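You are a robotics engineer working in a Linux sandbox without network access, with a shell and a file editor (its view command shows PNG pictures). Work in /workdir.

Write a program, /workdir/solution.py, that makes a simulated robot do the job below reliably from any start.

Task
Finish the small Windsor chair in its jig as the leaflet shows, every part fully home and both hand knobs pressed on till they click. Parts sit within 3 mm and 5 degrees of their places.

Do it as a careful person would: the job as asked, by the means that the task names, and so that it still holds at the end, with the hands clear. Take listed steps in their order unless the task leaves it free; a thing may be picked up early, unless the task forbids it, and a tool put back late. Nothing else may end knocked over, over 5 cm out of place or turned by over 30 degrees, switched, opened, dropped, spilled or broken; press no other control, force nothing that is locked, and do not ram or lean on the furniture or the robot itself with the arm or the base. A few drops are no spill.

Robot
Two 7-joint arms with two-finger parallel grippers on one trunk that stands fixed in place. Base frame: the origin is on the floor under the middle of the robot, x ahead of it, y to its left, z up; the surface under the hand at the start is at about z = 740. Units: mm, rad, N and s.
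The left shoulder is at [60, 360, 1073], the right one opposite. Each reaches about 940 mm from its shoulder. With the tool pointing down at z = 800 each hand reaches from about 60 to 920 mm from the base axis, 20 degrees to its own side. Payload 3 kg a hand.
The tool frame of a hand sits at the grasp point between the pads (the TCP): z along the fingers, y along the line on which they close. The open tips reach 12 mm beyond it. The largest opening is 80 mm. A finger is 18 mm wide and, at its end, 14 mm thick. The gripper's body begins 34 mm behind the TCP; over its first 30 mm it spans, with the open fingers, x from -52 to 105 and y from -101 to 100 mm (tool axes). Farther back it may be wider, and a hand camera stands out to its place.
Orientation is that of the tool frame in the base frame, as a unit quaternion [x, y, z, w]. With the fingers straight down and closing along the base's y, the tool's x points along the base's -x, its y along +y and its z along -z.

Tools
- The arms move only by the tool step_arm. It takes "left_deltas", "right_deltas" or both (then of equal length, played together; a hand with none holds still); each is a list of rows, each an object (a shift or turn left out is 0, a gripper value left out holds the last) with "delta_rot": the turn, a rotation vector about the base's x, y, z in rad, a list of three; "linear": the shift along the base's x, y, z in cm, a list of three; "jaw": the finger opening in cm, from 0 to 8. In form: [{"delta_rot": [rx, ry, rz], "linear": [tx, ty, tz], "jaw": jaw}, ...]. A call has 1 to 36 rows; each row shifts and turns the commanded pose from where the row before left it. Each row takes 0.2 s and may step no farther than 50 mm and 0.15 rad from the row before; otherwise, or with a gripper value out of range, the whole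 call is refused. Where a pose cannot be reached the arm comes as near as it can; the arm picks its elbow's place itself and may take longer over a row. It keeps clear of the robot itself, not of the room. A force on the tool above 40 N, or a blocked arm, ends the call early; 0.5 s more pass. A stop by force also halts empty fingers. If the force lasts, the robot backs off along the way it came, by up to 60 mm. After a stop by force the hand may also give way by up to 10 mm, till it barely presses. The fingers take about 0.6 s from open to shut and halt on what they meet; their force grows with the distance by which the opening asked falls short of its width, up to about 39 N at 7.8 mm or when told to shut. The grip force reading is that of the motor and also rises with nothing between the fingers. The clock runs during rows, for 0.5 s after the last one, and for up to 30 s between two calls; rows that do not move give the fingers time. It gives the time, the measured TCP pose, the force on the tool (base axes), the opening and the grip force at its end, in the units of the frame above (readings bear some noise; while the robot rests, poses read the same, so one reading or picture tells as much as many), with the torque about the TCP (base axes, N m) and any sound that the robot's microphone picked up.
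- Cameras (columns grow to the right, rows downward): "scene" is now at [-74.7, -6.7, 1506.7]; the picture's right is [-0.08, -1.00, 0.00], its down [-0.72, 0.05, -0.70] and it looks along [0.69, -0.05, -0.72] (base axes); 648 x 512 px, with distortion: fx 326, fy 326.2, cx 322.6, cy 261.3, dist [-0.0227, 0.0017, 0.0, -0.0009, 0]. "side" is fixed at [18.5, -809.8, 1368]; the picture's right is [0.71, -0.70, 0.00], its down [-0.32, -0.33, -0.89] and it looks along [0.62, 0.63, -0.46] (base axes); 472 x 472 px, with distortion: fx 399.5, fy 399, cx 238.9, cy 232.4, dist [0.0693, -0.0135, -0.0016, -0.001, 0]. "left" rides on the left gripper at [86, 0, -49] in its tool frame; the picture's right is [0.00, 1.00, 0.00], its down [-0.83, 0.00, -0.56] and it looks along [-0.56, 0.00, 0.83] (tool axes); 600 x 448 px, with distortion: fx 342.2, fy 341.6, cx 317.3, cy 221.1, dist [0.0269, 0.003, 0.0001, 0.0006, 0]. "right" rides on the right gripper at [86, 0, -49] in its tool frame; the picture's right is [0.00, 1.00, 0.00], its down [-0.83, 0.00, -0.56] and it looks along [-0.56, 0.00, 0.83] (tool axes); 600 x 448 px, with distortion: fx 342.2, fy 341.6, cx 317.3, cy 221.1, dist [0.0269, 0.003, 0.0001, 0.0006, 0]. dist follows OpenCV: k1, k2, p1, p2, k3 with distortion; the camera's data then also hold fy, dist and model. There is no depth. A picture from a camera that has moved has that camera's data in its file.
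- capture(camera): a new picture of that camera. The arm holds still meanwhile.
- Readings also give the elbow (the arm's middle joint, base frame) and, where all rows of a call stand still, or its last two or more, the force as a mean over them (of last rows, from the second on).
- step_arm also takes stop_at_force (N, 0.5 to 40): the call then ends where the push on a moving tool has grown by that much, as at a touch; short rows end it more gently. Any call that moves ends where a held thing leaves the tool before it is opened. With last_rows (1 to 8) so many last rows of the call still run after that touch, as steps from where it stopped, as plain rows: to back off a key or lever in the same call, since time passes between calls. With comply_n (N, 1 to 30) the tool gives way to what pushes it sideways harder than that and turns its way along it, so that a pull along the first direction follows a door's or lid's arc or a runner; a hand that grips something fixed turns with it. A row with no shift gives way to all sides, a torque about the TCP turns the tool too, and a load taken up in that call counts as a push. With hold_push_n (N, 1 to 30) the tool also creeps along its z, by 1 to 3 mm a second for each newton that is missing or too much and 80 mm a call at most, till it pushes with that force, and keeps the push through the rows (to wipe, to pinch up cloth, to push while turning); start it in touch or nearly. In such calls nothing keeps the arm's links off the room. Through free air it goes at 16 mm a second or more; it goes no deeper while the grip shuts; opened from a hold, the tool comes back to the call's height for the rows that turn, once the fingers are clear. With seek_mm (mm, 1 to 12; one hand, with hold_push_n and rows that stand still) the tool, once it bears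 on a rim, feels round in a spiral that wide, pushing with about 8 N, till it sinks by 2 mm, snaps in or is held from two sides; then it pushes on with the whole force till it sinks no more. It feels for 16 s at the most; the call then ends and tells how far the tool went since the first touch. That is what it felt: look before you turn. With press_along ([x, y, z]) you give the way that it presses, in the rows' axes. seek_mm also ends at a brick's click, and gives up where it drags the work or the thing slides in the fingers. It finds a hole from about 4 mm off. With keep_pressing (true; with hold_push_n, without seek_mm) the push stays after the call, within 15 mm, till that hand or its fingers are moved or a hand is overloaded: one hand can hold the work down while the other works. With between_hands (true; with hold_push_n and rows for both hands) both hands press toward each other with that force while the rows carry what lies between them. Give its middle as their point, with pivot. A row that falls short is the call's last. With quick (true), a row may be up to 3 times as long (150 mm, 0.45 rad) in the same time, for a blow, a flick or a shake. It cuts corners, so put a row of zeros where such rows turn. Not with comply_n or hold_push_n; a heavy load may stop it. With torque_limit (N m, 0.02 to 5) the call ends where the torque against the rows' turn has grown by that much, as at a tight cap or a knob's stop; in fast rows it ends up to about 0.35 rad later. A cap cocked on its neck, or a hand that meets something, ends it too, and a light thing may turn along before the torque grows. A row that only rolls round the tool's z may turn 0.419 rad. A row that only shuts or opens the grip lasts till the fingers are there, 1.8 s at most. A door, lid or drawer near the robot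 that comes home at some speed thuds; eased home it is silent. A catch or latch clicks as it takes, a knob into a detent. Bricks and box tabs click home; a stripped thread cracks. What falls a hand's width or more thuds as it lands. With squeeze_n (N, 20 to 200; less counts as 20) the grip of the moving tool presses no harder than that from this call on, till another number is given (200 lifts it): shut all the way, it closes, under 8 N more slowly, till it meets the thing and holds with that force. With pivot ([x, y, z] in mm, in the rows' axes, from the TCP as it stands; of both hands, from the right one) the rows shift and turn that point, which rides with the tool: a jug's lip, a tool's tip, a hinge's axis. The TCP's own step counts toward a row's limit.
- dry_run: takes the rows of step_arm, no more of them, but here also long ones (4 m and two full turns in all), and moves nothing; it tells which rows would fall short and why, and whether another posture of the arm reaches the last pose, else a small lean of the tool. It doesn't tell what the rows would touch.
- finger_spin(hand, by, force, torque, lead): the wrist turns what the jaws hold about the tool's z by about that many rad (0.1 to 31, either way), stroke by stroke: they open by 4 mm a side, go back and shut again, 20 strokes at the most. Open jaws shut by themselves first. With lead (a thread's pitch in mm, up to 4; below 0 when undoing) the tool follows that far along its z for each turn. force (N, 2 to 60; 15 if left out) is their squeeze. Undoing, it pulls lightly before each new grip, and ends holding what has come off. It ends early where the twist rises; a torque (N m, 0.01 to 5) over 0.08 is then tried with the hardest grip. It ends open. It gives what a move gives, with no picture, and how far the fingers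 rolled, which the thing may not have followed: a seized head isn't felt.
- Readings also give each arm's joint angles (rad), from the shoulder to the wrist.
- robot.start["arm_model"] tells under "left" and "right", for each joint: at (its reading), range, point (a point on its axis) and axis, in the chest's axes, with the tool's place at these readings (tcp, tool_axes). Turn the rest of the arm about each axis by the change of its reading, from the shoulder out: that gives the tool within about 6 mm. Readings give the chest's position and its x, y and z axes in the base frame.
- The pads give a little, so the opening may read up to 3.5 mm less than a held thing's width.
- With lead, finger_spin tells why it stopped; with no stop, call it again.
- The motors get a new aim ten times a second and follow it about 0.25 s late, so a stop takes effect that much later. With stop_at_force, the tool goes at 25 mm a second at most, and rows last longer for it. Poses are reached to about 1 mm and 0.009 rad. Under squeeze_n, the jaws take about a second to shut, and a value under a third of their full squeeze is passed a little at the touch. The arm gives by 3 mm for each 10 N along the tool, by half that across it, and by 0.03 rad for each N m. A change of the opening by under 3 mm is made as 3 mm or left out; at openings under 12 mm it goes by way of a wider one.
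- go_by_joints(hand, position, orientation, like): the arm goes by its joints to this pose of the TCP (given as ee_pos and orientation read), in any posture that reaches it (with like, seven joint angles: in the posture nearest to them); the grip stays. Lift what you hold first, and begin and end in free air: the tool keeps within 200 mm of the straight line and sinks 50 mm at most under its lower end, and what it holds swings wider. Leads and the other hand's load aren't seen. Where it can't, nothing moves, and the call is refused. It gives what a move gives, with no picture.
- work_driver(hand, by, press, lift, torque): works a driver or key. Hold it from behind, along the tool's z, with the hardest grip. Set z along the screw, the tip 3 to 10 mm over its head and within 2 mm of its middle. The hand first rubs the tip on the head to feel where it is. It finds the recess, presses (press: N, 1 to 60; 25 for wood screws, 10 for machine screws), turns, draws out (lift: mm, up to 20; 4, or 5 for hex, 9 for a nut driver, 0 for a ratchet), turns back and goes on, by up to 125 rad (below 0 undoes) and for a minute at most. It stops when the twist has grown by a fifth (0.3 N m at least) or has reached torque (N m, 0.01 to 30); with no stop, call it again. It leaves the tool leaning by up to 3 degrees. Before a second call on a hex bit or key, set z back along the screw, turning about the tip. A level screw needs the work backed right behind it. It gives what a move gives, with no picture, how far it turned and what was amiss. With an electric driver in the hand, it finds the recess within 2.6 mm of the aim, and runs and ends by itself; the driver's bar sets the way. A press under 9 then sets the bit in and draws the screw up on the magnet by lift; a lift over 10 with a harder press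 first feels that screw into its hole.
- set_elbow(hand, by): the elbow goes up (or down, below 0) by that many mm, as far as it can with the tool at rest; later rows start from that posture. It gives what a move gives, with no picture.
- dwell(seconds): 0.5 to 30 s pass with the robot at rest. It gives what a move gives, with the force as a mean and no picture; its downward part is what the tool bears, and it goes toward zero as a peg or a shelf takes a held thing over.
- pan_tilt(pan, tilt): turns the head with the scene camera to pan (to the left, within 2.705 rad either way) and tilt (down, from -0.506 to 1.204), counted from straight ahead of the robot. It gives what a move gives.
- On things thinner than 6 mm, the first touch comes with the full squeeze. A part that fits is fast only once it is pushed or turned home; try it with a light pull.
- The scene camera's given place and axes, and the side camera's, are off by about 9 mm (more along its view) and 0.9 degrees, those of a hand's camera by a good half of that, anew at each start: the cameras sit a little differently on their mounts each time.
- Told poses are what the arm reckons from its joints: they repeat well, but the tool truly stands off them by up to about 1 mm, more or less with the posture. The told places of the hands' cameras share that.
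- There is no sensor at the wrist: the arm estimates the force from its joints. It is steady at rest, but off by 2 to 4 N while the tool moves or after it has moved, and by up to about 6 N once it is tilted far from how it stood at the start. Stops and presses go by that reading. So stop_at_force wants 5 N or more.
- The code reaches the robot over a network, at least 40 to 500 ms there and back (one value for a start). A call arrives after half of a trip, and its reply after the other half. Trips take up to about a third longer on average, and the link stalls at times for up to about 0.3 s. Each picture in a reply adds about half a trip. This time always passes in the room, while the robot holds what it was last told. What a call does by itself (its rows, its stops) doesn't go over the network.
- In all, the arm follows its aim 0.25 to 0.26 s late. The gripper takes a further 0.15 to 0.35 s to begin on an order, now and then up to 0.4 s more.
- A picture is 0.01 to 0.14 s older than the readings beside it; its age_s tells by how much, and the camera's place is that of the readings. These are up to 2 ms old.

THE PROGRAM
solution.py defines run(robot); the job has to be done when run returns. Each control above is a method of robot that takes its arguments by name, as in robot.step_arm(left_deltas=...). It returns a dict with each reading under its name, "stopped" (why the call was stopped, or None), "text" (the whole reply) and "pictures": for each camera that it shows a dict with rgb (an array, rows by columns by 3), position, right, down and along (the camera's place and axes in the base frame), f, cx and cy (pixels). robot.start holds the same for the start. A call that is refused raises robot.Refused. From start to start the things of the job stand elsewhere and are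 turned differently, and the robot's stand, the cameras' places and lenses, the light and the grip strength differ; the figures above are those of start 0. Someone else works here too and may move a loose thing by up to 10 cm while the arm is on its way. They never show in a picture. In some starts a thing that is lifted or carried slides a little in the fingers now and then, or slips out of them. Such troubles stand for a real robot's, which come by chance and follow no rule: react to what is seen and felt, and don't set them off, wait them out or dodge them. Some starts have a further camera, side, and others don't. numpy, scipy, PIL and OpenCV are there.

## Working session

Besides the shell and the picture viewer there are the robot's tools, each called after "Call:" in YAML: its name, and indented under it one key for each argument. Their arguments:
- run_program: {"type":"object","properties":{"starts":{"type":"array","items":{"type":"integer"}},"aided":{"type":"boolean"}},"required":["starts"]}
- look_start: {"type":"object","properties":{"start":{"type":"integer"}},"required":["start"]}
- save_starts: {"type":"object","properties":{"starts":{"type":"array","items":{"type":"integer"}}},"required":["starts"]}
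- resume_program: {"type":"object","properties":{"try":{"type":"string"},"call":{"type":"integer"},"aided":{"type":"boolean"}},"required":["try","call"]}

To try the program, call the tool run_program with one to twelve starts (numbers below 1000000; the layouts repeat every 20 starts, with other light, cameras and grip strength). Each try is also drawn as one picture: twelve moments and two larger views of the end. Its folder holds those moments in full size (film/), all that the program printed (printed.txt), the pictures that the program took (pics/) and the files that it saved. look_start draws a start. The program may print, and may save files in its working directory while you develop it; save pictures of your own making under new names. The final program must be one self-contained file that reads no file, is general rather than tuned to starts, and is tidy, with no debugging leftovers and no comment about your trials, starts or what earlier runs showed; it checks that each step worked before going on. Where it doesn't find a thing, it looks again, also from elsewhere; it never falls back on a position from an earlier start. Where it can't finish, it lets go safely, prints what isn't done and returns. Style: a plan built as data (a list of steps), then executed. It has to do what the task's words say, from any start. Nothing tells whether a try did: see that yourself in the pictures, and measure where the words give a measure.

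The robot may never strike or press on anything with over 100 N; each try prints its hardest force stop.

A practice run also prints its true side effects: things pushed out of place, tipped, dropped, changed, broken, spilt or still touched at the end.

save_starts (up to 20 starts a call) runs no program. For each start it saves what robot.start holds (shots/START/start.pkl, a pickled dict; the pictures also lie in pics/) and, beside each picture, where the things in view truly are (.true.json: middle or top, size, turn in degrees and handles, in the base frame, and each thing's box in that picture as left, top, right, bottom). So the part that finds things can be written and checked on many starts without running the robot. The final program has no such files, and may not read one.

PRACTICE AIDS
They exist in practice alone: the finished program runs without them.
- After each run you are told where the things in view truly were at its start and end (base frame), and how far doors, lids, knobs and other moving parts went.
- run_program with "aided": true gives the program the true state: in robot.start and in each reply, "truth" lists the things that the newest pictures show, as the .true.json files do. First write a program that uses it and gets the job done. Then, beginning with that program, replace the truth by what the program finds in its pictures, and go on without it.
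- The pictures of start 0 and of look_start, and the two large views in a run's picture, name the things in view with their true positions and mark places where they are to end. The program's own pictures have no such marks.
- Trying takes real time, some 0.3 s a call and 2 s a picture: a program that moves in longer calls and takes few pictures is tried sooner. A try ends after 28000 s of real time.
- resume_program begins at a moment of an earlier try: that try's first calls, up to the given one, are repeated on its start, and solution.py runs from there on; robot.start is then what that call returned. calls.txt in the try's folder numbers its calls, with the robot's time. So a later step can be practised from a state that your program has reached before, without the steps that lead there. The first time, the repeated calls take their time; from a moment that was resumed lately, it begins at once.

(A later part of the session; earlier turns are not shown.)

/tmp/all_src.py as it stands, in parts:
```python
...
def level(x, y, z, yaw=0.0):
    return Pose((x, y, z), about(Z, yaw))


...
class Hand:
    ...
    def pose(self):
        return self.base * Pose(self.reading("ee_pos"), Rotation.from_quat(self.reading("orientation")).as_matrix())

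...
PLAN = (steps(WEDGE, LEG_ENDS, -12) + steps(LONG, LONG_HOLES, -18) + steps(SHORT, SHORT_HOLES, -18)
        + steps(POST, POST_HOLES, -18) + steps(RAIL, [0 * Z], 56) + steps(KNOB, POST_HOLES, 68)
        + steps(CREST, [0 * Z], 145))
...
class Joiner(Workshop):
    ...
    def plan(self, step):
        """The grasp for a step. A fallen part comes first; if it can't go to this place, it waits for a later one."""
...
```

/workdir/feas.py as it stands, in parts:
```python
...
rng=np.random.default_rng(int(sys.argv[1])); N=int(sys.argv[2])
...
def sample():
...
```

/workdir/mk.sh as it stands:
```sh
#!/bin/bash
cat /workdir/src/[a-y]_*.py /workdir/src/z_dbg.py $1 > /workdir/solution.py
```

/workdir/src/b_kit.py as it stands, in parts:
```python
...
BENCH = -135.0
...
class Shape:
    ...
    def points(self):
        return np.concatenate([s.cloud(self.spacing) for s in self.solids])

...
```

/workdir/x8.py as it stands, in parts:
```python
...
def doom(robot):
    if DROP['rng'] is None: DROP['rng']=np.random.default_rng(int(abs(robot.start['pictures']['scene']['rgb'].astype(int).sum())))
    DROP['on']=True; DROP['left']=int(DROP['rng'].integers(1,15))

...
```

```bash
cd /workdir && cat src/z_dbg.py final.py final_run.py; cat feas.py plan_all.py drops.py dev.py
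```

```text
import pickle, time, os
np.set_printoptions(suppress=True, linewidth=200, precision=2)
DBG = dict(calls=0, t=0.0, pics=0, log=None, quiet=False)
def ps(p): return '%s yaw %.1f lean %s' % (np.round(p.p, 1), p.yaw, np.round(np.degrees(p.R[:2, 2]), 1))
def note(*a):
    line = '[%d %.0fs cpu%.0f] ' % (DBG['calls'], DBG['t'], time.process_time()) + ' '.join(('%.2f' % x) if isinstance(x, float) else str(x) for x in a)
    if DBG['log'] == 'print': print(line); return
    with open('log.txt', 'a') as f: f.write(line.replace('np.float64', '') + '\n')
def counted(h, control, r):
    DBG['calls'] += 1; DBG['t'] = r.get('t', DBG['t'])
    if control == 'capture': return
    if control in ('dry_run', 'set_elbow'): return
    extra = [l for l in r['text'].split('\n') if l.strip() and not l.startswith(('t:', 'left_', 'right_', 'chest', 'head', 'left joints', 'right joints', 'truth'))]
    if extra or r.get('stopped'): note('  !', h.side, control, h.pose.p, 'F', h.force, 'open', h.opening, str(extra).replace('the force on the tool changed by as much as was asked; the commanded pose now lies on the row\'s line, as far along as the tool got','FORCE')[:330])
def short(h, path, r):
    if 'fall short' not in r['text']: return
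    import re
    k = int(re.search(r'row (\d+)', r['text']).group(1)); o = DBG['shop'].other(h)
    room = Room(h, [(o.shape, o.pose)] + o.posture.balls)
    note('  dry', h.side, r['text'][r['text'].index('('):][:70], 'of', len(path) - 1, 'gap', round(room.gap(path[k], h.opening)), round(room.gap(path[k - 1], h.opening)), 'strain', float(h.strain(path[k])), path[k].p, h.reading('joint angles'))
def st(h, tag=''): note(tag, h.side, h.pose.p, 'F', h.force, 'T', h.reading('wrist_torque'), 'open', h.opening)
def pk(p): return (p.p, p.R)
def keep(v, h, tag=''):
    d = dict(v.__dict__, rgb=cv2.imencode('.png', v.rgb.astype(np.uint8))[1], pose=pk(v.pose), told=pk(v.told), depth=cv2.imencode('.png', np.minimum(v.depth, 65000).astype(np.uint16))[1], hand=pk(h.pose), opening=h.opening, side=h.side)
    v.tag = 'p%03d' % DBG['calls']
    pickle.dump(d, open(v.tag + '.pkl', 'wb')); return v
def case(what, thing, hand, expected, views, backdrop, pose):
    pickle.dump(dict(what=what, kind=sname(thing), tool=pk(hand.pose), expected=pk(expected), pose=pk(pose), backdrop=backdrop.tag if len(views) > 2 else None,
                     views=[(v.tag, pk(v.pose), cv2.imencode('.png', np.minimum(v.depth, 65000).astype(np.uint16))[1]) for v in views[:2]]), open('case%03d.pkl' % DBG['calls'], 'wb'))
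def truth(h, name):
    return [(np.round(h.base(t['centre']), 1).tolist(), t['yaw'], t['tilt']) for t in h.readings.get('truth', []) if name in t['name']]
SHAPES = dict(SEAT=SEAT, JIG=JIG, RACK=RACK, BLOCK=BLOCK, REST=REST, LEAFLET=LEAFLET, OTHER_KIT=OTHER_KIT, UNEXPLORED=UNEXPLORED)
KINDS = dict(WEDGE=WEDGE, LONG=LONG, SHORT=SHORT, POST=POST, RAIL=RAIL, KNOB=KNOB, CREST=CREST)
SHAPES.update({k: v.shape for k, v in KINDS.items()})
def sname(t): return [k for k, v in SHAPES.items() if v.solids is t.shape.solids][0]
def save_state(shop, tag=None):
    s = dict(calls=DBG['calls'], tag=tag, readings={k: v for k, v in shop.hands[0].readings.items() if k not in ('pictures', 'arm_model')}, hands=[(pk(h.base), pk(h.mount)) for h in shop.hands],
             things=[(sname(t), pk(t.pose), shop.things.index(t.holder) if t.holder in shop.things else None, t.home) for t in shop.things], measured=[t.measured for t in shop.things], flags=[(t.lost, t.fallen, t.upturned) for t in shop.things], top=shop.top and shop.top.points[np.unique(shop.top.convex_hull)], worker=[getattr(shop, 'worker', None) is h for h in shop.hands])
    pickle.dump(s, open('state%03d.pkl' % DBG['calls'], 'wb')); note('STATE', tag)
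def load_state(shop, f):
    s = pickle.load(open(f, 'rb')); DBG['calls'] = s['calls']
    rd = shop.hands[0].readings; rd.setdefault('arm_model', pickle.load(open('/workdir/shots/0/start.pkl', 'rb'))['arm_model'])
    for k, v in s['readings'].items(): rd.setdefault(k, v)
    for h, (b, m) in zip(shop.hands, s['hands']): h.base, h.mount = Pose(*b), Pose(*m)
    shop.things = [Thing(SHAPES[n], Pose(*p), KINDS.get(n), home=home) for n, p, _, home in s['things']]
    for t, (_, _, k, _) in zip(shop.things, s['things']): t.holder = None if k is None else shop.things[k]
    for t in shop.things:
        if t.holder: t.slot = min([sl for k, sl in IN_RACK + IN_BLOCK if k is t.kind], key=lambda sl: np.linalg.norm((t.holder.pose * sl).p - t.pose.p))
    for t, m in zip(shop.things, s.get('measured', [])): t.measured = m
    for t, m in zip(shop.things, s.get('flags', [])): t.lost, t.fallen, t.upturned = m
    shop.top = Delaunay(s['top']) if s.get('top') is not None else Delaunay(np.concatenate([p(sh.points)[::5, :2] for sh, p in shop.standing()]))
    import glob
    z = [g for g in sorted(glob.glob(os.path.dirname(f) + '/state*.pkl')) if pickle.load(open(g, 'rb'))['tag'] == 0]
    if z:
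        c = pickle.load(open(z[0], 'rb'))['calls']; P = [g for g in sorted(glob.glob(os.path.dirname(f) + '/p???.pkl')) if int(g[-7:-4]) <= c]
        G = np.array(list(product((-20, 0, 20, 60), (-20, 0, 20), [0])))
        for h, p in zip(shop.hands, (P[:9], P[13:22])): h.seat_hues = DBG[h.side] = np.median(np.concatenate([lv(g).colours(G) for g in p]), 0)
    d = os.path.dirname(f); z = [g for g in sorted(glob.glob(d + '/state*.pkl')) if pickle.load(open(g, 'rb'))['tag'] == 0]
    if z and getattr(shop, 'want_earlier', True):
        s0 = pickle.load(open(z[0], 'rb')); P = [g for g in sorted(glob.glob(d + '/p???.pkl')) if int(g[-7:-4]) <= s0['calls']]
        shop.earlier = [lv(g).behind([(SHAPES[n], Pose(*p)) for n, p, _, _ in s0['things']]) for g in P[9:13] + P[22:]]
    for h, w in zip(shop.hands, s.get('worker', [0, 1])):
        if w: shop.worker = h
    return s
def lv(f):
    d=pickle.load(open(f,'rb')); v=View.__new__(View); v.__dict__.update(d); v.rgb=(cv2.imdecode(v.rgb,-1) if v.rgb.ndim<3 else v.rgb).astype(np.float32); v.pose=Pose(*d['pose']); v.told=Pose(*d['told'])
    if getattr(v,'seat_hues',None) is None: v.seat_hues=DBG.get(v.side)
    if 'hidden' in d: v.depth=np.where(d['hidden']>0,50,FAR).astype(np.float32)
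    else: v.depth=cv2.imdecode(v.depth,-1).astype(np.float32); v.hand=Pose(*v.hand)
    return v
import glob,re
out=[]
for l in (''.join(open(f).read() for f in sorted(glob.glob('/workdir/src/[a-y]_*.py')))+open('/workdir/final_run.py').read()).split('\n'):
    if l.endswith('#D'): continue
    if '#R ' in l: l=l[l.index('#R ')+3:]
    out.append(l.rstrip())
s='\n'.join(out); open('/workdir/solution.py','w').write(s); compile(s,'solution.py','exec')
print(len(out),'lines; longest',max(map(len,out)))
import ast,collections
T=ast.parse(s); use=collections.Counter(re.findall(r'[A-Za-z_]\w*',s))
print('once:',[n for n in {getattr(n,'name',None) or getattr(n,'id',None) for n in ast.walk(T) if isinstance(n,(ast.FunctionDef,ast.ClassDef,ast.alias)) or isinstance(n,ast.Name) and isinstance(n.ctx,ast.Store)} if use[n]==1])
print('dbg:',[w for w in ('note','st','ps','keep','case','counted','short','DBG','pickle','save_state') if re.search(r'\b'+w+r'\(',s)])


def run(robot):
    joiner, left = Joiner(robot), list(PLAN)
    try:
        joiner.survey()
        while left:
            joiner.do(left[0])
            left.pop(0)
    except Exception as reason:
        print(f"Stopped: {reason}")
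    joiner.withdraw()
    print("Not done: " + ", ".join(step.name for step in left) if left else "The chair is finished.")
from dev import *
import sys
rng=np.random.default_rng(int(sys.argv[1])); N=int(sys.argv[2])
runs=sorted(glob.glob('runs/027_start*')+glob.glob('runs/025_start*'))
def sample():
    while True:
        d=runs[rng.integers(len(runs))]; sh=Joiner(FakeRobot()); sh.want_earlier=False
        load_state(sh,sorted(glob.glob(d+'/state*.pkl'))[0])
        k=int(rng.choice([i for i,s in enumerate(PLAN) if s.kind.side])); kind=PLAN[k].kind
        parts=sh.loose(kind); t=parts[rng.integers(len(parts))]; origin=t.pose.p.copy()
        last=max(i for i,s in enumerate(PLAN) if s.kind is kind)
        for s in PLAN[:last]:
            u=[x for x in sh.loose(s.kind) if x is not t][0]; u.pose=s.home; u.home=True; u.holder=None
        way=PLAN[k].home.p-origin; way[2]=0
        along=max(0,rng.uniform(-150,150)) if kind is not WEDGE else max(0,rng.uniform(-100,220))
        for _ in range(30):
            c=origin+unit(way)*min(along,np.linalg.norm(way))+np.r_[rng.normal(0,25+0.2*kind.shape.length,2),0]
            tree=cKDTree(np.concatenate([p(s.points) for s,p in sh.standing(t)]))
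            rack=[x for x in sh.things if x.shape is RACK][0]; q=rack.pose.local(c)
            floor=BENCH+22 if abs(q[0])<75 and abs(q[1])<109 else BENCH+10 if -97<c[0]<125 and abs(c[1])<122 else BENCH
            if floor==BENCH+10 and -84<c[0] and abs(c[1])<105 and rng.random()<0.75: floor=0
            pose=level(c[0],c[1],floor,rng.uniform(0,360))*(kind.shape.lying if kind is not KNOB or rng.random()<0.5 else Pose())
            P=pose(kind.shape.points); P=P[P[:,2]>floor+3]
            if tree.query(P)[0].min()>2.9 and sh.top.find_simplex(c[:2])>=0:
                t.pose,t.holder,t.fallen,t.measured=pose,None,True,True
                return d,sh,t,floor
if __name__=='__main__':
  for n in range(N):
    d,sh,t,floor=sample(); P=sh.planner([t]); t0=time.process_time()
    H=t.kind.rescues if t.lies else t.kind.holds
    ok=any(P.taking(h,t,hold,t.pose)[0]<np.inf for hold in H for h in sh.hands)
    w=[] if ok else sh.in_the_way(t)
    print(t.kind.name[:5],'direct' if ok else 'clear%d'%len(w) if w else 'NONE',d[-3:],int(floor-BENCH),np.round(t.points.mean(0)[:2]).astype(int),round(bearing(t.pose.R[:,2])) if t.lies else 'up',flush=True)
from dev import *
import glob,sys
for d in sys.argv[1:]:
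    sh=Joiner(FakeRobot()); sh.want_earlier=False
    S=sorted(glob.glob('runs/'+d+'/state*.pkl')); load_state(sh,S[0]); out=[]
    for k,step in enumerate(PLAN):
        for _ in range(3):
            try: g=sh.plan(step)
            except Hopeless: out.append('%s NONE'%step.name); g=None; break
            h=g.hand; fl=[]
            for pose in (g.start*g.hold.tool,(g.start*g.hold.tool).shifted(60*Z),g.goal*g.hold.tool):
                P=h.posture_at(pose); line=P.wrist-h.shoulder; fl.append(h.sign*P.flat@unit((-line[1],line[0],0)))
            if max(fl)>0.5 or g.cost>4 or not g.final: out.append('%s%d %s c%.1f fl%s%s'%(step.kind.name[:4],k,h.side[0],g.cost,np.round(fl,1),'' if g.final else ' RELAY'))
            g.thing.pose=g.goal; g.thing.holder=None
            if g.final: g.thing.home=True; break
        if g is None: break
    print(d[-3:],'; '.join(out),flush=True)
import re,glob,sys
rows=[]
for d in sorted(glob.glob('runs/%s_start*'%sys.argv[1])):
    L=open(d+'/log.txt').read().split('\n')
    idx=[i for i,l in enumerate(L) if 'DROPPED' in l]
    for a,b in zip(idx,idx[1:]+[len(L)]):
        kind=re.search(r'DROPPED ([a-z ]+) \[(.*)\]',L[a]); seg=L[a:b]
        tr=[l for l in seg if 'TRUTH' in l]; t=''
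        if tr:
            T=eval(tr[0].split('TRUTH ')[1]); 
            T=[x for x in T if abs(x[2])>3 or kind.group(1) in('arm rail','hand knob','crest rail')]
            t=' '.join('%s y%d t%d'%([round(v) for v in x[0]],x[1],x[2]) for x in T)
        tb=[i for i,l in enumerate(seg) if 'TROUBLE' in l]; err=''
        if tb: err=[l for l in seg[tb[0]:] if 'Hopeless: ' in l][:1]; err=err[0][-42:] if err else '?'
        rows.append((kind.group(1),d[-3:],L[a].split()[0][1:],[round(float(v)) for v in kind.group(2).split()],t,sum('RETRY' in l for l in seg),err))
for r in sorted(rows): print(*r)
import pickle,glob,sys,time,os
_src=''.join(open(f).read() for f in sorted(glob.glob('/workdir/src/[a-z]_*.py')))
open('/tmp/all_src.py','w').write(_src)
exec(compile(_src,'/tmp/all_src.py','exec'))
np.set_printoptions(suppress=True,linewidth=200,precision=2)
def ld(f):
    r=pickle.load(open(f,'rb')); return list(r['pictures'].values())[0] if 'pictures' in r else r
DBG['log']='print'
def ps_(p): return '%s yaw %.2f z-axis %s'%(np.round(p.p,2),p.yaw,np.round(np.degrees(p.R[:2,2]),2))
def overlay(v,items,s=4,pad=15):
    px=[v.project(p(sh.points)) for sh,p in items]; px=np.concatenate(px); H,W=v.rgb.shape[:2]
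    a=np.clip(px.min(0)-pad,0,[W-9,H-9]).astype(int); b=np.clip(px.max(0)+pad,a+8,[W,H]).astype(int)
    im=cv2.resize(np.clip(v.rgb[a[1]:b[1],a[0]:b[0],::-1],0,255).astype(np.uint8),None,fx=s,fy=s,interpolation=cv2.INTER_CUBIC)
    for sh,p in items:
        P,n,f,w=v.edges(sh,p,1.5)
        for q,ww,g in zip(v.project(p(P)),w,f):
            cv2.circle(im,tuple(np.round(((q-a+.5)*s-.5)*8).astype(int).tolist()),8,(0,255,0) if ww>.5 and np.linalg.norm(q-g)<.9 else (0,0,255),-1,cv2.LINE_AA,3)
    return im[::-1,::-1]
def sheet(ims,out,width=1600):
    rows=[[]]
    for i in ims:
        i=i[:,:width]
        if rows[-1] and sum(j.shape[1] for j in rows[-1])+i.shape[1]>width: rows.append([])
        rows[-1].append(i)
    R=[]
    for r in rows:
        h=max(i.shape[0] for i in r); x=np.hstack([np.pad(i,((0,h-i.shape[0]),(0,0),(0,0))) for i in r]); R.append(x)
    w=max(x.shape[1] for x in R)
    cv2.imwrite(out,np.vstack([np.pad(x,((0,0),(0,w-x.shape[1]),(0,0))) for x in R]))
def ortho(v,z,area,res):
    P=np.stack(np.broadcast_arrays(np.arange(area[1],area[0],-res)[:,None],np.arange(area[3],area[2],-res)[None],z),-1)
    uv=v.project(P); return (v.sample(v.rgb,uv)*v.shows(P)[...,None]).astype(np.uint8)[:,:,::-1].copy()

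class FakeRobot:
    start={}
def shop_at(f):
    sh=Workshop(FakeRobot()); load_state(sh,f); return sh
def rgb(v): return v.rgb.astype(np.uint8)[::-1,::-1,::-1]
def cost(shape,pose,views):
    e=[]
    for v in views:
        E=v.edges(shape,pose,1.5); r=((v.project(pose(E[0]))-E[2])*E[1]).sum(1); e.append(np.minimum(r*r,1)*E[3]+(1-E[3]))
    return np.concatenate(e).mean()
def tune(make,p0,pose,views,step,freedom=FLAT):
    p=np.array(p0,float)
    for it in range(3):
        for k in range(len(p)):
            c=[]
            for d in (-2,-1,0,1,2):
                q=p.copy(); q[k]+=d*step[k]/(1+it); sh=make(*q); po,_=fit(sh,pose,views,freedom,reach=3); c.append((cost(sh,po,views),d,q,po))
            _,_,p,pose=min(c,key=lambda c:c[:2])
    return p,round(float(cost(make(*p),pose,views)),2),ps(pose)
import re
def events(run,pat):
    """(dir, step name, call, line) of log lines"""
    for f in sorted(glob.glob(f'runs/{run}/log.txt')):
        name=None
        for l in open(f):
            m=re.search(r'== (.*?) (left|right) ',l)
            if m: name=m.group(1)
            if re.search(pat,l) and l[0]=='[': yield os.path.dirname(f),name,int(l[1:].split()[0]),l
HOMES={s.name:s for s in PLAN}
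def upright(v,at,w,z0,z1,res=0.1):
    d=unit((at-v.pose.p)*(1,1,0)); r=np.cross(d,Z)
    P=at+np.arange(-w,w,res)[None,:,None]*r+np.arange(z1,z0,-res)[:,None,None]*Z
    return v.sample(v.rgb,v.project(P),cv2.INTER_CUBIC).clip(0,255).astype(np.uint8)[:,:,::-1].copy()
def cases(run,what,kinds):
    for f in sorted(glob.glob(f'runs/{run}/case*.pkl')):
        c=pickle.load(open(f,'rb'))
        if c['what']!=what or c['kind'] not in kinds: continue
        d=os.path.dirname(f); vs=[]
        for tag,po,dep in c['views']:
            v=lv(f'{d}/{tag}.pkl'); v.pose=Pose(*po); v.depth=cv2.imdecode(dep,-1).astype(np.float32); vs.append(v)
        if c['backdrop']: vs.append(vs[1].less(lv(f"{d}/{c['backdrop']}.pkl")))
        yield f[5:].replace('_start',':').replace('case','').replace('.pkl',''),KINDS[c['kind']],Pose(*c['tool']),Pose(*c['expected']),Pose(*c['pose']),vs
```

```bash
cd /workdir && sed -i 's/t\.lies/t.pose.lies/g' feas.py && ls runs | tail -30 | tr '\n' ' '; cat > t.py <<'E'
from feas import *
import feas
for n in range(10):
    d,sh,t,floor=sample(); t0=time.process_time()
    k=t.kind; 
    if n%2:
        rest=k.rests[-1]; c=t.points.mean(0); t.pose=level(c[0],c[1],floor,rng.uniform(0,360))*rest
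    step=[s for s in PLAN if s.kind is k][-1]
    try: g=sh.plan(step); r='%s cost %.1f final %s goal lean %.0f'%(g.hand.side,g.cost,g.final,g.goal.lean)
    except Hopeless as e: r=str(e)
    print(k.name,int(floor-BENCH),np.round(t.points.mean(0)),'lean %.0f'%t.pose.lean,r,'%.0fs'%(time.process_time()-t0),flush=True)
E
(OMP_NUM_THREADS=1 timeout 500 python t.py 3 1 > /tmp/a.txt 2>&1 &) ; OMP_NUM_THREADS=1 timeout 500 python plan_all.py $(ls runs | grep ^027_start | head -4); sleep 20; cat /tmp/a.txt
```

```text
027_start237 027_start238 027_start239 027_start245 027_start247 028_start208 028_start232 028_start233 028_start250 028_start251 028_start252 028_start253 028_start254 028_start255 028_start256 029_start232 030_start257 030_start258 030_start259 030_start260 030_start261 030_start262 030_start263 030_start264 031_start265 031_start266 031_start267 031_start268 031_start269 031_start270 230 
231 
232 
233 cres18 r c4.5 fl[-1. -1. -1.]
wedge 0 [ -28.  187. -134.] lean 87 left cost 12.3 final False goal lean 87 47s
short spindle 22 [-14. 398. -72.] lean 0 left cost 0.4 final True goal lean 0 0s
long spindle 22 [  61.  246. -108.] lean 91 left cost 14.8 final False goal lean 91 17s
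short spindle 22 [ -8. 376. -72.] lean 0 left cost 0.4 final True goal lean 0 0s
```

```bash
cd /workdir && sed -i 's/integers(1,15)/integers(1,22)/' x8.py && ./mk.sh x8.py && python -c "import ast;ast.parse(open('solution.py').read())" && cat /tmp/a.txt
```

```text
wedge 0 [ -28.  187. -134.] lean 87 left cost 12.3 final False goal lean 87 47s
short spindle 22 [-14. 398. -72.] lean 0 left cost 0.4 final True goal lean 0 0s
long spindle 22 [  61.  246. -108.] lean 91 left cost 14.8 final False goal lean 91 17s
short spindle 22 [ -8. 376. -72.] lean 0 left cost 0.4 final True goal lean 0 0s
```

```bash
sleep 200; cat /tmp/a.txt
```

```text
wedge 0 [ -28.  187. -134.] lean 87 left cost 12.3 final False goal lean 87 47s
short spindle 22 [-14. 398. -72.] lean 0 left cost 0.4 final True goal lean 0 0s
long spindle 22 [  61.  246. -108.] lean 91 left cost 14.8 final False goal lean 91 17s
short spindle 22 [ -8. 376. -72.] lean 0 left cost 0.4 final True goal lean 0 0s
hand knob 0 [-129.   20. -125.] lean 90 left cost 14.1 final False goal lean 90 54s
long spindle 0 [104. 188. -50.] lean 0 left cost 0.2 final True goal lean 0 0s
[89 0s cpu176] in the way [('arm post', array([  -6.25,  250.45, -129.  ]))]
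short spindle 22 [ -17.  275. -107.] lean 91 right cost 0.0 final False goal lean 91 69s
[93 0s cpu277] in the way []
wedge 0 [-149.  307. -128.] lean 90 neither hand can take the wedge to its place 90s
```

Call:
run_program:
  starts: [271,272,273,274,275,276,277,278]
  aided: true

```text
start 271: the program ran to its end; ended at 1356 s after 993 calls; force stops 0; side effects: none; picture: runs/032_start271/film.png
truly, at the start (base frame, mm): long spindle middle [735.0, 253.0, 835.0], turned -92.0 degrees; long spindle middle [734.0, 208.0, 835.0], turned -92.0 degrees; long spindle middle [732.0, 163.0, 835.0], turned -92.0 degrees; long spindle middle [731.0, 118.0, 835.0], turned -92.0 degrees; long spindle middle [730.0, 73.0, 835.0], turned -92.0 degrees; short spindle middle [679.0, 232.0, 789.0], turned -92.0 degrees; short spindle middle [678.0, 187.0, 789.0], turned -92.0 degrees; short spindle middle [677.0, 142.0, 789.0], turned -92.0 degrees; short spindle middle [676.0, 97.0, 789.0], turned -92.0 degrees; arm post middle [624.0, 211.0, 793.0], turned -92.0 degrees; arm post middle [621.0, 121.0, 793.0], turned -92.0 degrees; bent arm rail middle [694.0, -383.0, 749.0], turned 60.0 degrees; curved crest rail middle [464.0, -330.0, 755.0], turned -93.0 degrees; walnut leg wedge middle [498.0, 271.0, 759.0], turned -88.0 degrees; walnut leg wedge middle [499.0, 231.0, 759.0], turned -88.0 degrees; walnut leg wedge middle [500.0, 191.0, 759.0], turned -88.0 degrees
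truly, at the end (base frame, mm): long spindle middle [711.0, -131.0, 946.0], turned -160.0 degrees; long spindle middle [716.0, -101.0, 946.0], turned -144.0 degrees; long spindle middle [711.0, -70.0, 946.0], turned -83.0 degrees; long spindle middle [696.0, -44.0, 946.0], turned -98.0 degrees; long spindle middle [696.0, -157.0, 946.0], turned -133.0 degrees; short spindle middle [668.0, -179.0, 900.0], turned 7.0 degrees; short spindle middle [668.0, -22.0, 900.0], turned -27.0 degrees; short spindle middle [634.0, -188.0, 900.0], turned -17.0 degrees; short spindle middle [634.0, -13.0, 900.0], turned -12.0 degrees; arm post middle [592.0, -12.0, 904.0], turned -120.0 degrees; arm post middle [592.0, -188.0, 905.0], turned -93.0 degrees; bent arm rail middle [649.0, -100.0, 937.0], turned -90.0 degrees; curved crest rail middle [699.0, -101.0, 1035.0], turned -90.0 degrees; walnut leg wedge middle [654.0, -64.0, 877.0], turned -90.0 degrees; walnut leg wedge middle [570.0, -49.0, 878.0], turned 90.0 degrees; walnut leg wedge middle [570.0, -152.0, 878.0], turned -90.0 degrees
wedge 4 of 4: the wedge isn't in its place
OK 
long spindle 2 of 5: the long spindle slipped out of the fingers
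OK 
OK 
arm post 1 of 2: the arm post slipped out of the fingers
OK 
arm rail: the arm rail slipped out of the fingers
OK 
hand knob 2 of 2: the hand knob slipped out of the fingers
OK 
crest rail: the crest rail slipped out of the fingers
OK

start 272: the program ran to its end; ended at 1545 s after 1053 calls; force stops 0; side effects: none; picture: runs/032_start272/film.png
truly, at the start (base frame, mm): long spindle middle [611.0, 227.0, 835.0], turned -93.0 degrees; long spindle middle [609.0, 182.0, 835.0], turned -93.0 degrees; long spindle middle [606.0, 137.0, 835.0], turned -93.0 degrees; long spindle middle [604.0, 92.0, 835.0], turned -93.0 degrees; long spindle middle [601.0, 48.0, 835.0], turned -93.0 degrees; short spindle middle [555.0, 208.0, 789.0], turned -93.0 degrees; short spindle middle [553.0, 163.0, 789.0], turned -93.0 degrees; short spindle middle [550.0, 118.0, 789.0], turned -93.0 degrees; short spindle middle [548.0, 73.0, 789.0], turned -93.0 degrees; arm post middle [499.0, 188.0, 793.0], turned -93.0 degrees; arm post middle [494.0, 98.0, 793.0], turned -93.0 degrees; bent arm rail middle [609.0, -470.0, 754.0], turned 88.0 degrees; curved crest rail middle [411.0, -514.0, 755.0], turned 146.0 degrees; walnut leg wedge middle [388.0, 130.0, 759.0], turned -85.0 degrees; walnut leg wedge middle [392.0, 90.0, 759.0], turned -85.0 degrees; walnut leg wedge middle [396.0, 50.0, 759.0], turned -85.0 degrees
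truly, at the end (base frame, mm): long spindle middle [661.0, -119.0, 946.0], turned -119.0 degrees; long spindle middle [880.0, -103.0, 745.0], turned -67.0 degrees; long spindle middle [666.0, -149.0, 946.0], turned -162.0 degrees; long spindle middle [661.0, -180.0, 946.0], turned -93.0 degrees; long spindle middle [646.0, -206.0, 946.0], turned -132.0 degrees; short spindle middle [618.0, -228.0, 900.0], turned 7.0 degrees; short spindle middle [584.0, -62.0, 900.0], turned -124.0 degrees; short spindle middle [618.0, -71.0, 900.0], turned 1.0 degrees; short spindle middle [584.0, -237.0, 900.0], turned -71.0 degrees; arm post middle [542.0, -62.0, 904.0], turned -53.0 degrees; arm post middle [542.0, -238.0, 904.0], turned -97.0 degrees; bent arm rail middle [599.0, -150.0, 937.0], turned -90.0 degrees; curved crest rail middle [415.0, -524.0, 767.0], turned 108.0 degrees; walnut leg wedge middle [520.0, -98.0, 878.0], turned -90.0 degrees; walnut leg wedge middle [604.0, -113.0, 877.0], turned -90.0 degrees; walnut leg wedge middle [520.0, -202.0, 878.0], turned -90.0 degrees
wedge 3 of 4: the wedge slipped out of the fingers
OK 
long spindle 5 of 5: the long spindle isn't in its place
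FAIL long spindle 5 of 5 the long spindle isn't to be seen anywhere
OK 
arm post 2 of 2: the arm post slipped out of the fingers
OK 
arm rail: the arm rail slipped out of the fingers
arm rail: the arm rail isn't where it was
OK 
hand knob 2 of 2: the hand knob slipped out of the fingers
OK 
crest rail: the crest rail slipped out of the fingers
FAIL crest rail the crest rail isn't to be seen anywhere

start 273: the program ran to its end; ended at 1673 s after 973 calls; force stops 0; side effects: none; picture: runs/032_start273/film.png
truly, at the start (base frame, mm): long spindle middle [664.0, 256.0, 835.0], turned -104.0 degrees; long spindle middle [653.0, 212.0, 835.0], turned -104.0 degrees; long spindle middle [642.0, 169.0, 835.0], turned -104.0 degrees; long spindle middle [631.0, 125.0, 835.0], turned -104.0 degrees; long spindle middle [620.0, 81.0, 835.0], turned -104.0 degrees; short spindle middle [605.0, 248.0, 789.0], turned -104.0 degrees; short spindle middle [594.0, 204.0, 789.0], turned -104.0 degrees; short spindle middle [583.0, 160.0, 789.0], turned -104.0 degrees; short spindle middle [573.0, 117.0, 789.0], turned -104.0 degrees; arm post middle [547.0, 239.0, 793.0], turned -104.0 degrees; arm post middle [525.0, 152.0, 793.0], turned -104.0 degrees; bent arm rail middle [621.0, -367.0, 758.0], turned -88.0 degrees; curved crest rail middle [435.0, -494.0, 755.0], turned -165.0 degrees; walnut leg wedge middle [417.0, 284.0, 759.0], turned -93.0 degrees; walnut leg wedge middle [415.0, 244.0, 759.0], turned -93.0 degrees; walnut leg wedge middle [412.0, 204.0, 759.0], turned -93.0 degrees
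truly, at the end (base frame, mm): long spindle middle [646.0, -44.0, 946.0], turned -120.0 degrees; long spindle middle [661.0, -70.0, 946.0], turned -160.0 degrees; long spindle middle [667.0, -100.0, 946.0], turned 170.0 degrees; long spindle middle [661.0, -130.0, 946.0], turned 176.0 degrees; long spindle middle [649.0, -158.0, 946.0], turned -150.0 degrees; short spindle middle [619.0, -180.0, 900.0], turned 31.0 degrees; short spindle middle [618.0, -22.0, 900.0], turned -90.0 degrees; short spindle middle [592.0, -152.0, 881.0], turned 60.0 degrees; short spindle middle [584.0, -187.0, 900.0], turned -69.0 degrees; arm post middle [542.0, -13.0, 904.0], turned -123.0 degrees; arm post middle [543.0, -189.0, 904.0], turned -96.0 degrees; bent arm rail middle [579.0, -123.0, 917.0], turned -95.0 degrees; curved crest rail middle [435.0, -494.0, 755.0], turned -165.0 degrees; walnut leg wedge middle [520.0, -49.0, 878.0], turned -90.0 degrees; walnut leg wedge middle [520.0, -153.0, 878.0], turned -90.0 degrees; walnut leg wedge middle [604.0, -65.0, 877.0], turned -90.0 degrees
wedge 4 of 4: the wedge slipped out of the fingers
OK 
long spindle 3 of 5: the long spindle slipped out of the fingers
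OK 
short spindle 2 of 4: the short spindle slipped out of the fingers
OK 
short spindle 3 of 4: the short spindle slipped out of the fingers
FAIL short spindle 4 of 4 neither hand can take the short spindle to its place
arm post 1 of 2: the arm post slipped out of the fingers
OK 
arm rail: the arm rail isn't in its place
FAIL arm rail the arm rail isn't to be seen anywhere

start 274: the program ran to its end; ended at 2156 s after 1239 calls; force stops 1, the hardest at 40 N; side effects: none; picture: runs/032_start274/film.png
truly, at the start (base frame, mm): long spindle middle [543.0, 323.0, 835.0], turned -88.0 degrees; long spindle middle [545.0, 278.0, 835.0], turned -88.0 degrees; long spindle middle [546.0, 233.0, 835.0], turned -88.0 degrees; long spindle middle [548.0, 188.0, 835.0], turned -88.0 degrees; long spindle middle [549.0, 143.0, 835.0], turned -88.0 degrees; short spindle middle [489.0, 298.0, 789.0], turned -88.0 degrees; short spindle middle [491.0, 253.0, 789.0], turned -88.0 degrees; short spindle middle [492.0, 208.0, 789.0], turned -88.0 degrees; short spindle middle [494.0, 164.0, 789.0], turned -88.0 degrees; arm post middle [435.0, 274.0, 793.0], turned -88.0 degrees; arm post middle [438.0, 184.0, 793.0], turned -88.0 degrees; bent arm rail middle [592.0, -384.0, 756.0], turned 173.0 degrees; curved crest rail middle [421.0, -296.0, 755.0], turned -74.0 degrees; walnut leg wedge middle [338.0, 286.0, 759.0], turned -73.0 degrees; walnut leg wedge middle [349.0, 247.0, 759.0], turned -73.0 degrees; walnut leg wedge middle [361.0, 209.0, 759.0], turned -73.0 degrees
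truly, at the end (base frame, mm): long spindle middle [611.0, -81.0, 946.0], turned -141.0 degrees; long spindle middle [616.0, -51.0, 946.0], turned -116.0 degrees; long spindle middle [611.0, -21.0, 946.0], turned -100.0 degrees; long spindle middle [596.0, 5.0, 946.0], turned 65.0 degrees; long spindle middle [596.0, -108.0, 946.0], turned -69.0 degrees; short spindle middle [568.0, -130.0, 900.0], turned 27.0 degrees; short spindle middle [534.0, -139.0, 900.0], turned 0.0 degrees; short spindle middle [568.0, 27.0, 900.0], turned -6.0 degrees; short spindle middle [534.0, 36.0, 900.0], turned -21.0 degrees; arm post middle [491.0, 36.0, 904.0], turned -109.0 degrees; arm post middle [492.0, -139.0, 904.0], turned -35.0 degrees; bent arm rail middle [549.0, -51.0, 937.0], turned -90.0 degrees; curved crest rail middle [599.0, -51.0, 1035.0], turned -90.0 degrees; walnut leg wedge middle [554.0, -87.0, 877.0], turned -90.0 degrees; walnut leg wedge middle [469.0, -104.0, 878.0], turned -90.0 degrees; walnut leg wedge middle [554.0, -15.0, 877.0], turned -90.0 degrees
wedge 3 of 4: the wedge slipped out of the fingers
OK 
OK (no drop)
long spindle 5 of 5: the long spindle slipped out of the fingers
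short spindle 2 of 4: the short spindle slipped out of the fingers
OK 
short spindle 3 of 4: the short spindle wasn't gripped
arm post 1 of 2: the arm post slipped out of the fingers
OK 
arm rail: the arm rail slipped out of the fingers
OK 
hand knob 2 of 2: the hand knob isn't where it was
hand knob 2 of 2: the hand knob slipped out of the fingers
OK 
crest rail: the crest rail slipped out of the fingers
OK

start 275: the program ran to its end; ended at 2190 s after 1319 calls; force stops 2, the hardest at 40 N; side effects: none; picture: runs/032_start275/film.png
truly, at the start (base frame, mm): long spindle middle [500.0, 433.0, 835.0], turned -68.0 degrees; long spindle middle [517.0, 391.0, 835.0], turned -68.0 degrees; long spindle middle [534.0, 349.0, 835.0], turned -68.0 degrees; long spindle middle [550.0, 308.0, 835.0], turned -68.0 degrees; long spindle middle [567.0, 266.0, 835.0], turned -68.0 degrees; short spindle middle [457.0, 392.0, 789.0], turned -68.0 degrees; short spindle middle [474.0, 350.0, 789.0], turned -68.0 degrees; short spindle middle [491.0, 308.0, 789.0], turned -68.0 degrees; short spindle middle [508.0, 266.0, 789.0], turned -68.0 degrees; arm post middle [415.0, 350.0, 793.0], turned -68.0 degrees; arm post middle [448.0, 267.0, 793.0], turned -68.0 degrees; bent arm rail middle [534.0, -245.0, 758.0], turned -93.0 degrees; curved crest rail middle [334.0, -166.0, 755.0], turned -62.0 degrees; walnut leg wedge middle [306.0, 419.0, 759.0], turned -88.0 degrees; walnut leg wedge middle [307.0, 380.0, 759.0], turned -88.0 degrees; walnut leg wedge middle [308.0, 340.0, 759.0], turned -88.0 degrees
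truly, at the end (base frame, mm): long spindle middle [546.0, 105.0, 946.0], turned -130.0 degrees; long spindle middle [562.0, 78.0, 946.0], turned -157.0 degrees; long spindle middle [567.0, 48.0, 946.0], turned -103.0 degrees; long spindle middle [562.0, 18.0, 946.0], turned -36.0 degrees; long spindle middle [546.0, -8.0, 946.0], turned -68.0 degrees; short spindle middle [519.0, -30.0, 900.0], turned -159.0 degrees; short spindle middle [519.0, 127.0, 900.0], turned 0.0 degrees; short spindle middle [485.0, 136.0, 900.0], turned -90.0 degrees; arm post middle [443.0, -40.0, 904.0], turned -93.0 degrees; arm post middle [414.0, 21.0, 884.0], turned -131.0 degrees; bent arm rail middle [500.0, 48.0, 937.0], turned -90.0 degrees; curved crest rail middle [489.0, 52.0, 904.0], turned -72.0 degrees; walnut leg wedge middle [421.0, 100.0, 878.0], turned -90.0 degrees; walnut leg wedge middle [420.0, -4.0, 878.0], turned -90.0 degrees; walnut hand knob middle [443.0, -40.0, 952.0], turned -34.0 degrees; walnut hand knob middle [309.0, -177.0, 748.0], turned 96.0 degrees
wedge 2 of 4: the wedge slipped out of the fingers
wedge 2 of 4: there is no clear way for the right hand
wedge 2 of 4: there is no clear way for the right hand
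wedge 2 of 4: there is no clear way for the left hand
OK 
long spindle 3 of 5: the long spindle slipped out of the fingers
OK 
short spindle 1 of 4: the short spindle slipped out of the fingers
OK 
arm post 1 of 2: the arm post slipped out of the fingers
arm post 1 of 2: the arm post isn't where it was
OK 
FAIL arm post 2 of 2 neither hand can take the arm post to its place
arm rail: the arm rail slipped out of the fingers
OK 
hand knob 1 of 2: the hand knob slipped out of the fingers
OK 
FAIL hand knob 2 of 2 neither hand can take the hand knob to its place
crest rail: the crest rail slipped out of the fingers
FAIL crest rail the crest rail isn't to be seen anywhere

start 276: the program ran to its end; ended at 2168 s after 1450 calls; force stops 0; side effects: none; picture: runs/032_start276/film.png
truly, at the start (base frame, mm): long spindle middle [579.0, 332.0, 835.0], turned -75.0 degrees; long spindle middle [591.0, 289.0, 835.0], turned -75.0 degrees; long spindle middle [602.0, 245.0, 835.0], turned -75.0 degrees; long spindle middle [614.0, 202.0, 835.0], turned -75.0 degrees; long spindle middle [625.0, 158.0, 835.0], turned -75.0 degrees; short spindle middle [532.0, 296.0, 789.0], turned -75.0 degrees; short spindle middle [543.0, 253.0, 789.0], turned -75.0 degrees; short spindle middle [555.0, 209.0, 789.0], turned -75.0 degrees; short spindle middle [566.0, 166.0, 789.0], turned -75.0 degrees; arm post middle [484.0, 260.0, 793.0], turned -75.0 degrees; arm post middle [508.0, 174.0, 793.0], turned -75.0 degrees; bent arm rail middle [655.0, -363.0, 751.0], turned -128.0 degrees; curved crest rail middle [485.0, -330.0, 755.0], turned -90.0 degrees; walnut leg wedge middle [408.0, 323.0, 759.0], turned -90.0 degrees; walnut leg wedge middle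 [408.0, 283.0, 759.0], turned -90.0 degrees; walnut leg wedge middle [408.0, 243.0, 759.0], turned -90.0 degrees
truly, at the end (base frame, mm): long spindle middle [661.0, -80.0, 946.0], turned -151.0 degrees; long spindle middle [666.0, -50.0, 946.0], turned -115.0 degrees; long spindle middle [661.0, -20.0, 946.0], turned -92.0 degrees; long spindle middle [646.0, 7.0, 946.0], turned -89.0 degrees; long spindle middle [646.0, -106.0, 946.0], turned 40.0 degrees; short spindle middle [618.0, -128.0, 900.0], turned 15.0 degrees; short spindle middle [618.0, 28.0, 900.0], turned -29.0 degrees; short spindle middle [585.0, -138.0, 900.0], turned -14.0 degrees; short spindle middle [584.0, 38.0, 900.0], turned 31.0 degrees; arm post middle [542.0, 38.0, 905.0], turned -89.0 degrees; arm post middle [542.0, -138.0, 905.0], turned -78.0 degrees; bent arm rail middle [599.0, -50.0, 937.0], turned -90.0 degrees; curved crest rail middle [649.0, -50.0, 1035.0], turned -90.0 degrees; walnut leg wedge middle [604.0, -14.0, 877.0], turned -90.0 degrees; walnut leg wedge middle [520.0, 1.0, 878.0], turned -90.0 degrees; walnut leg wedge middle [520.0, -102.0, 878.0], turned -90.0 degrees
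wedge 1 of 4: the wedge isn't in its place
wedge 1 of 4: the wedge wasn't gripped
wedge 1 of 4: the wedge isn't where it was
OK 
long spindle 1 of 5: the long spindle isn't in its place
OK 
short spindle 1 of 4: the short spindle slipped out of the fingers
OK 
OK (no drop)
arm rail: the arm rail slipped out of the fingers
OK 
hand knob 1 of 2: the hand knob isn't where it was
OK (no drop)
crest rail: the crest rail slipped out of the fingers
OK

start 277: the program ran to its end; ended at 1887 s after 1180 calls; force stops 1, the hardest at 40 N; side effects: none; picture: runs/032_start277/film.png
truly, at the start (base frame, mm): long spindle middle [786.0, 404.0, 835.0], turned -89.0 degrees; long spindle middle [787.0, 359.0, 835.0], turned -89.0 degrees; long spindle middle [788.0, 314.0, 835.0], turned -89.0 degrees; long spindle middle [790.0, 269.0, 835.0], turned -89.0 degrees; long spindle middle [791.0, 224.0, 835.0], turned -89.0 degrees; short spindle middle [732.0, 380.0, 789.0], turned -89.0 degrees; short spindle middle [733.0, 335.0, 789.0], turned -89.0 degrees; short spindle middle [734.0, 290.0, 789.0], turned -89.0 degrees; short spindle middle [735.0, 245.0, 789.0], turned -89.0 degrees; arm post middle [677.0, 356.0, 793.0], turned -89.0 degrees; arm post middle [680.0, 266.0, 793.0], turned -89.0 degrees; bent arm rail middle [790.0, -284.0, 752.0], turned 40.0 degrees; curved crest rail middle [509.0, -249.0, 755.0], turned -91.0 degrees; walnut leg wedge middle [609.0, 350.0, 759.0], turned -109.0 degrees; walnut leg wedge middle [596.0, 312.0, 759.0], turned -109.0 degrees; walnut leg wedge middle [583.0, 274.0, 759.0], turned -109.0 degrees
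truly, at the end (base frame, mm): long spindle middle [746.0, 57.0, 946.0], turned -111.0 degrees; long spindle middle [761.0, 30.0, 946.0], turned -146.0 degrees; long spindle middle [766.0, 0.0, 946.0], turned -158.0 degrees; long spindle middle [761.0, -30.0, 946.0], turned -177.0 degrees; long spindle middle [746.0, -56.0, 946.0], turned -127.0 degrees; short spindle middle [718.0, -78.0, 900.0], turned 30.0 degrees; short spindle middle [718.0, 78.0, 900.0], turned -21.0 degrees; short spindle middle [684.0, -88.0, 900.0], turned -5.0 degrees; short spindle middle [684.0, 88.0, 900.0], turned -98.0 degrees; arm post middle [642.0, 88.0, 904.0], turned -116.0 degrees; arm post middle [642.0, -88.0, 904.0], turned 130.0 degrees; bent arm rail middle [699.0, 0.0, 937.0], turned -90.0 degrees; curved crest rail middle [749.0, 0.0, 1035.0], turned -90.0 degrees; walnut leg wedge middle [620.0, -52.0, 878.0], turned -90.0 degrees; walnut leg wedge middle [621.0, 144.0, 742.0], turned -100.0 degrees; walnut leg wedge middle [704.0, 36.0, 878.0], turned -90.0 degrees
wedge 3 of 4: the wedge slipped out of the fingers
OK 
FAIL wedge 4 of 4 neither hand can take the wedge to its place
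long spindle 3 of 5: the long spindle slipped out of the fingers
OK 
OK 
arm post 1 of 2: the arm post slipped out of the fingers
arm post 1 of 2: the arm post slipped out of the fingers
OK 
arm rail: the arm rail slipped out of the fingers
OK 
hand knob 1 of 2: the hand knob slipped out of the fingers
OK 
crest rail: the crest rail isn't where it was
crest rail: the crest rail slipped out of the fingers
crest rail: the crest rail slipped out of the fingers
OK

start 278: the program ran to its end; ended at 2138 s after 1292 calls; force stops 0; side effects: none; picture: runs/032_start278/film.png
truly, at the start (base frame, mm): long spindle middle [606.0, 326.0, 835.0], turned -114.0 degrees; long spindle middle [588.0, 285.0, 835.0], turned -114.0 degrees; long spindle middle [570.0, 244.0, 835.0], turned -114.0 degrees; long spindle middle [551.0, 203.0, 835.0], turned -114.0 degrees; long spindle middle [533.0, 162.0, 835.0], turned -114.0 degrees; short spindle middle [547.0, 328.0, 789.0], turned -114.0 degrees; short spindle middle [529.0, 287.0, 789.0], turned -114.0 degrees; short spindle middle [510.0, 246.0, 789.0], turned -114.0 degrees; short spindle middle [492.0, 205.0, 789.0], turned -114.0 degrees; arm post middle [488.0, 330.0, 793.0], turned -114.0 degrees; arm post middle [451.0, 248.0, 793.0], turned -114.0 degrees; bent arm rail middle [557.0, -279.0, 758.0], turned -95.0 degrees; curved crest rail middle [348.0, -169.0, 755.0], turned -92.0 degrees; walnut leg wedge middle [359.0, 298.0, 759.0], turned -99.0 degrees; walnut leg wedge middle [353.0, 259.0, 759.0], turned -99.0 degrees; walnut leg wedge middle [346.0, 219.0, 759.0], turned -99.0 degrees
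truly, at the end (base frame, mm): long spindle middle [595.0, 57.0, 946.0], turned -148.0 degrees; long spindle middle [611.0, 30.0, 946.0], turned -152.0 degrees; long spindle middle [956.0, 121.0, 745.0], turned 152.0 degrees; long spindle middle [611.0, -30.0, 946.0], turned 156.0 degrees; long spindle middle [596.0, -56.0, 946.0], turned -160.0 degrees; short spindle middle [568.0, -78.0, 900.0], turned 33.0 degrees; short spindle middle [568.0, 79.0, 900.0], turned 90.0 degrees; short spindle middle [534.0, 88.0, 900.0], turned -120.0 degrees; short spindle middle [534.0, -88.0, 900.0], turned -42.0 degrees; arm post middle [492.0, -88.0, 905.0], turned -158.0 degrees; arm post middle [492.0, 88.0, 905.0], turned 147.0 degrees; bent arm rail middle [549.0, 0.0, 937.0], turned -90.0 degrees; curved crest rail middle [598.0, 0.0, 1035.0], turned -90.0 degrees; walnut leg wedge middle [554.0, -36.0, 877.0], turned -90.0 degrees; walnut leg wedge middle [554.0, 36.0, 877.0], turned -90.0 degrees; walnut leg wedge middle [470.0, -52.0, 878.0], turned -89.0 degrees
wedge 2 of 4: the wedge slipped out of the fingers
wedge 4 of 4: the wedge isn't in its place
FAIL wedge 4 of 4 neither hand can take the wedge to its place
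long spindle 3 of 5: the long spindle slipped out of the fingers
long spindle 3 of 5: the long spindle isn't where it was
FAIL long spindle 3 of 5 the long spindle isn't to be seen anywhere
short spindle 2 of 4: the short spindle slipped out of the fingers
OK 
arm post 2 of 2: the arm post slipped out of the fingers
OK 
arm rail: the arm rail slipped out of the fingers
OK 
hand knob 1 of 2: the hand knob slipped out of the fingers
OK 
crest rail: the crest rail slipped out of the fingers
OK
```

```bash
cd /workdir; python drops.py 032 | cut -c1-220; cat seg.sh
```

```text
arm post 271 639 [9, 221, -19]  1 
arm post 272 635 [-47, 244, 77] [-29, 274, -105] y-140 t91 1 
arm post 273 802 [-37, 252, -21]  1 
arm post 274 723 [-31, -24, 130] [-32, -14, 9] y-171 t91 1 
arm post 275 807 [-35, -62, 130] [10, 7, 9] y-145 t91 2 er hand can take the arm post to its place
arm post 277 539 [1, 238, 128] [-200, 175, -126] y-113 t92 2 
arm post 278 880 [-48, 194, 98] [-112, 256, -122] y53 t80 1 
arm rail 271 732 [71, -378, 185] [85, -286, -126] y60 t2 1 
arm rail 272 724 [57, -254, 191] [-41, -233, -127] y149 t2 2 
arm rail 273 896 [0, -88, 200] [17, -23, 42] y-95 t22 1 ss: the arm rail isn't to be seen anywhere
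arm rail 274 893 [-3, -286, 155] [79, -334, -119] y174 t5 2 
arm rail 275 1042 [114, -363, 85] [150, -276, -129] y-91 t0 1 
arm rail 276 1209 [11, -361, 95] [92, -312, -123] y-126 t4 2 
arm rail 277 785 [84, -369, -72] [129, -284, -123] y39 t4 1 
arm rail 278 1000 [0, -237, 200] [23, -233, -122] y-52 t4 1 
crest rail 271 925 [-130, -231, -17] [-144, -229, -120] y-93 t0 1 
crest rail 272 978 [-161, -380, 129] [-148, -373, -109] y108 t90 1 : the crest rail isn't to be seen anywhere
crest rail 274 1165 [-69, -214, 168] [-92, -246, -120] y-75 t0 1 
crest rail 275 1238 [47, -30, 193] [27, 2, 29] y-72 t90 1 : the crest rail isn't to be seen anywhere
crest rail 276 1380 [-60, -281, -85] [-73, -280, -119] y-84 t0 1 
crest rail 277 1008 [-171, -335, 58] [-186, -318, -120] y-86 t0 2 
crest rail 278 1219 [-146, -170, -78] [-167, -168, -120] y-90 t0 1 
hand knob 271 847 [-154, -347, -31]  1 
hand knob 272 895 [-167, -97, -81]  1 
hand knob 274 1048 [154, -158, -79]  1 
hand knob 275 1125 [-86, -162, 86]  1 r hand can take the hand knob to its place
hand knob 277 865 [-167, 23, 79]  2 
hand knob 278 1086 [-111, -196, 66]  1 
long spindle 271 376 [99, 206, 189]  1 
long spindle 272 373 [84, 56, 189] [318, 47, -131] y-67 t91 1 the long spindle isn't to be seen anywhere
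long spindle 273 308 [101, 40, 189] [228, 37, -130] y-113 t91 1 
long spindle 275 524 [71, 300, 61]  1 
long spindle 276 736 [83, -56, 189] [144, -218, -129] y-127 t91 1 
long spindle 277 306 [126, 313, 129]  1 
long spindle 278 445 [69, 183, 188] [443, 122, -130] y152 t91 2 the long spindle isn't to be seen anywhere
short spindle 271 510 [68, 333, -36]  0 
short spindle 272 486 [-7, 358, -37]  0 
short spindle 273 512 [41, 229, 51]  2 nd can take the short spindle to its place
short spindle 274 505 [-11, 273, 40] [-26, 300, -107] y-148 t91 2 
short spindle 275 634 [13, 219, 212]  1 
short spindle 276 974 [-55, 239, 123]  1 
short spindle 277 412 [70, 380, -35]  0 
short spindle 278 677 [38, 176, 62] [65, 160, -129] y-144 t91 1 
wedge 271 199 [-41, 52, 59] [-68, 359, -133] y161 t87 1 
wedge 272 168 [-166, 200, -60]  1 
wedge 273 187 [-145, 384, -68]  1 
wedge 274 167 [-163, 299, -69] [124, 187, -127] y137 t93 2 
wedge 275 139 [-155, 290, 59] [-204, 298, -133] y-124 t87 4 
wedge 276 109 [43, -36, 60] [15, 15, 3] y-92 t87 3 
wedge 277 165 [-52, 109, 59] [-40, 144, -133] y-100 t87 [42, 36, 3] y-90 t4 1 ither hand can take the wedge to its place
wedge 278 240 [-43, 52, 59]  1 ither hand can take the wedge to its place
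#!/bin/bash
# seg.sh run from to : log lines between two call numbers
awk -v a=$2 -v b=$3 '{n=substr($1,2)+0} /^\[/ && n>=a && n<=b' runs/$1/log.txt | grep -v "\['stops so far[^']*'\]" | sed "s/, 'stops so far[^']*'//" | grep -v "anchor\|STATE\|  elbow\|  dry\|lifted\|unwound\|fits" | sed 's/ cpu[0-9]*//; s/ T \[[^]]*\]//; s/  */ /g' | cut -c1-${4:-170}
```

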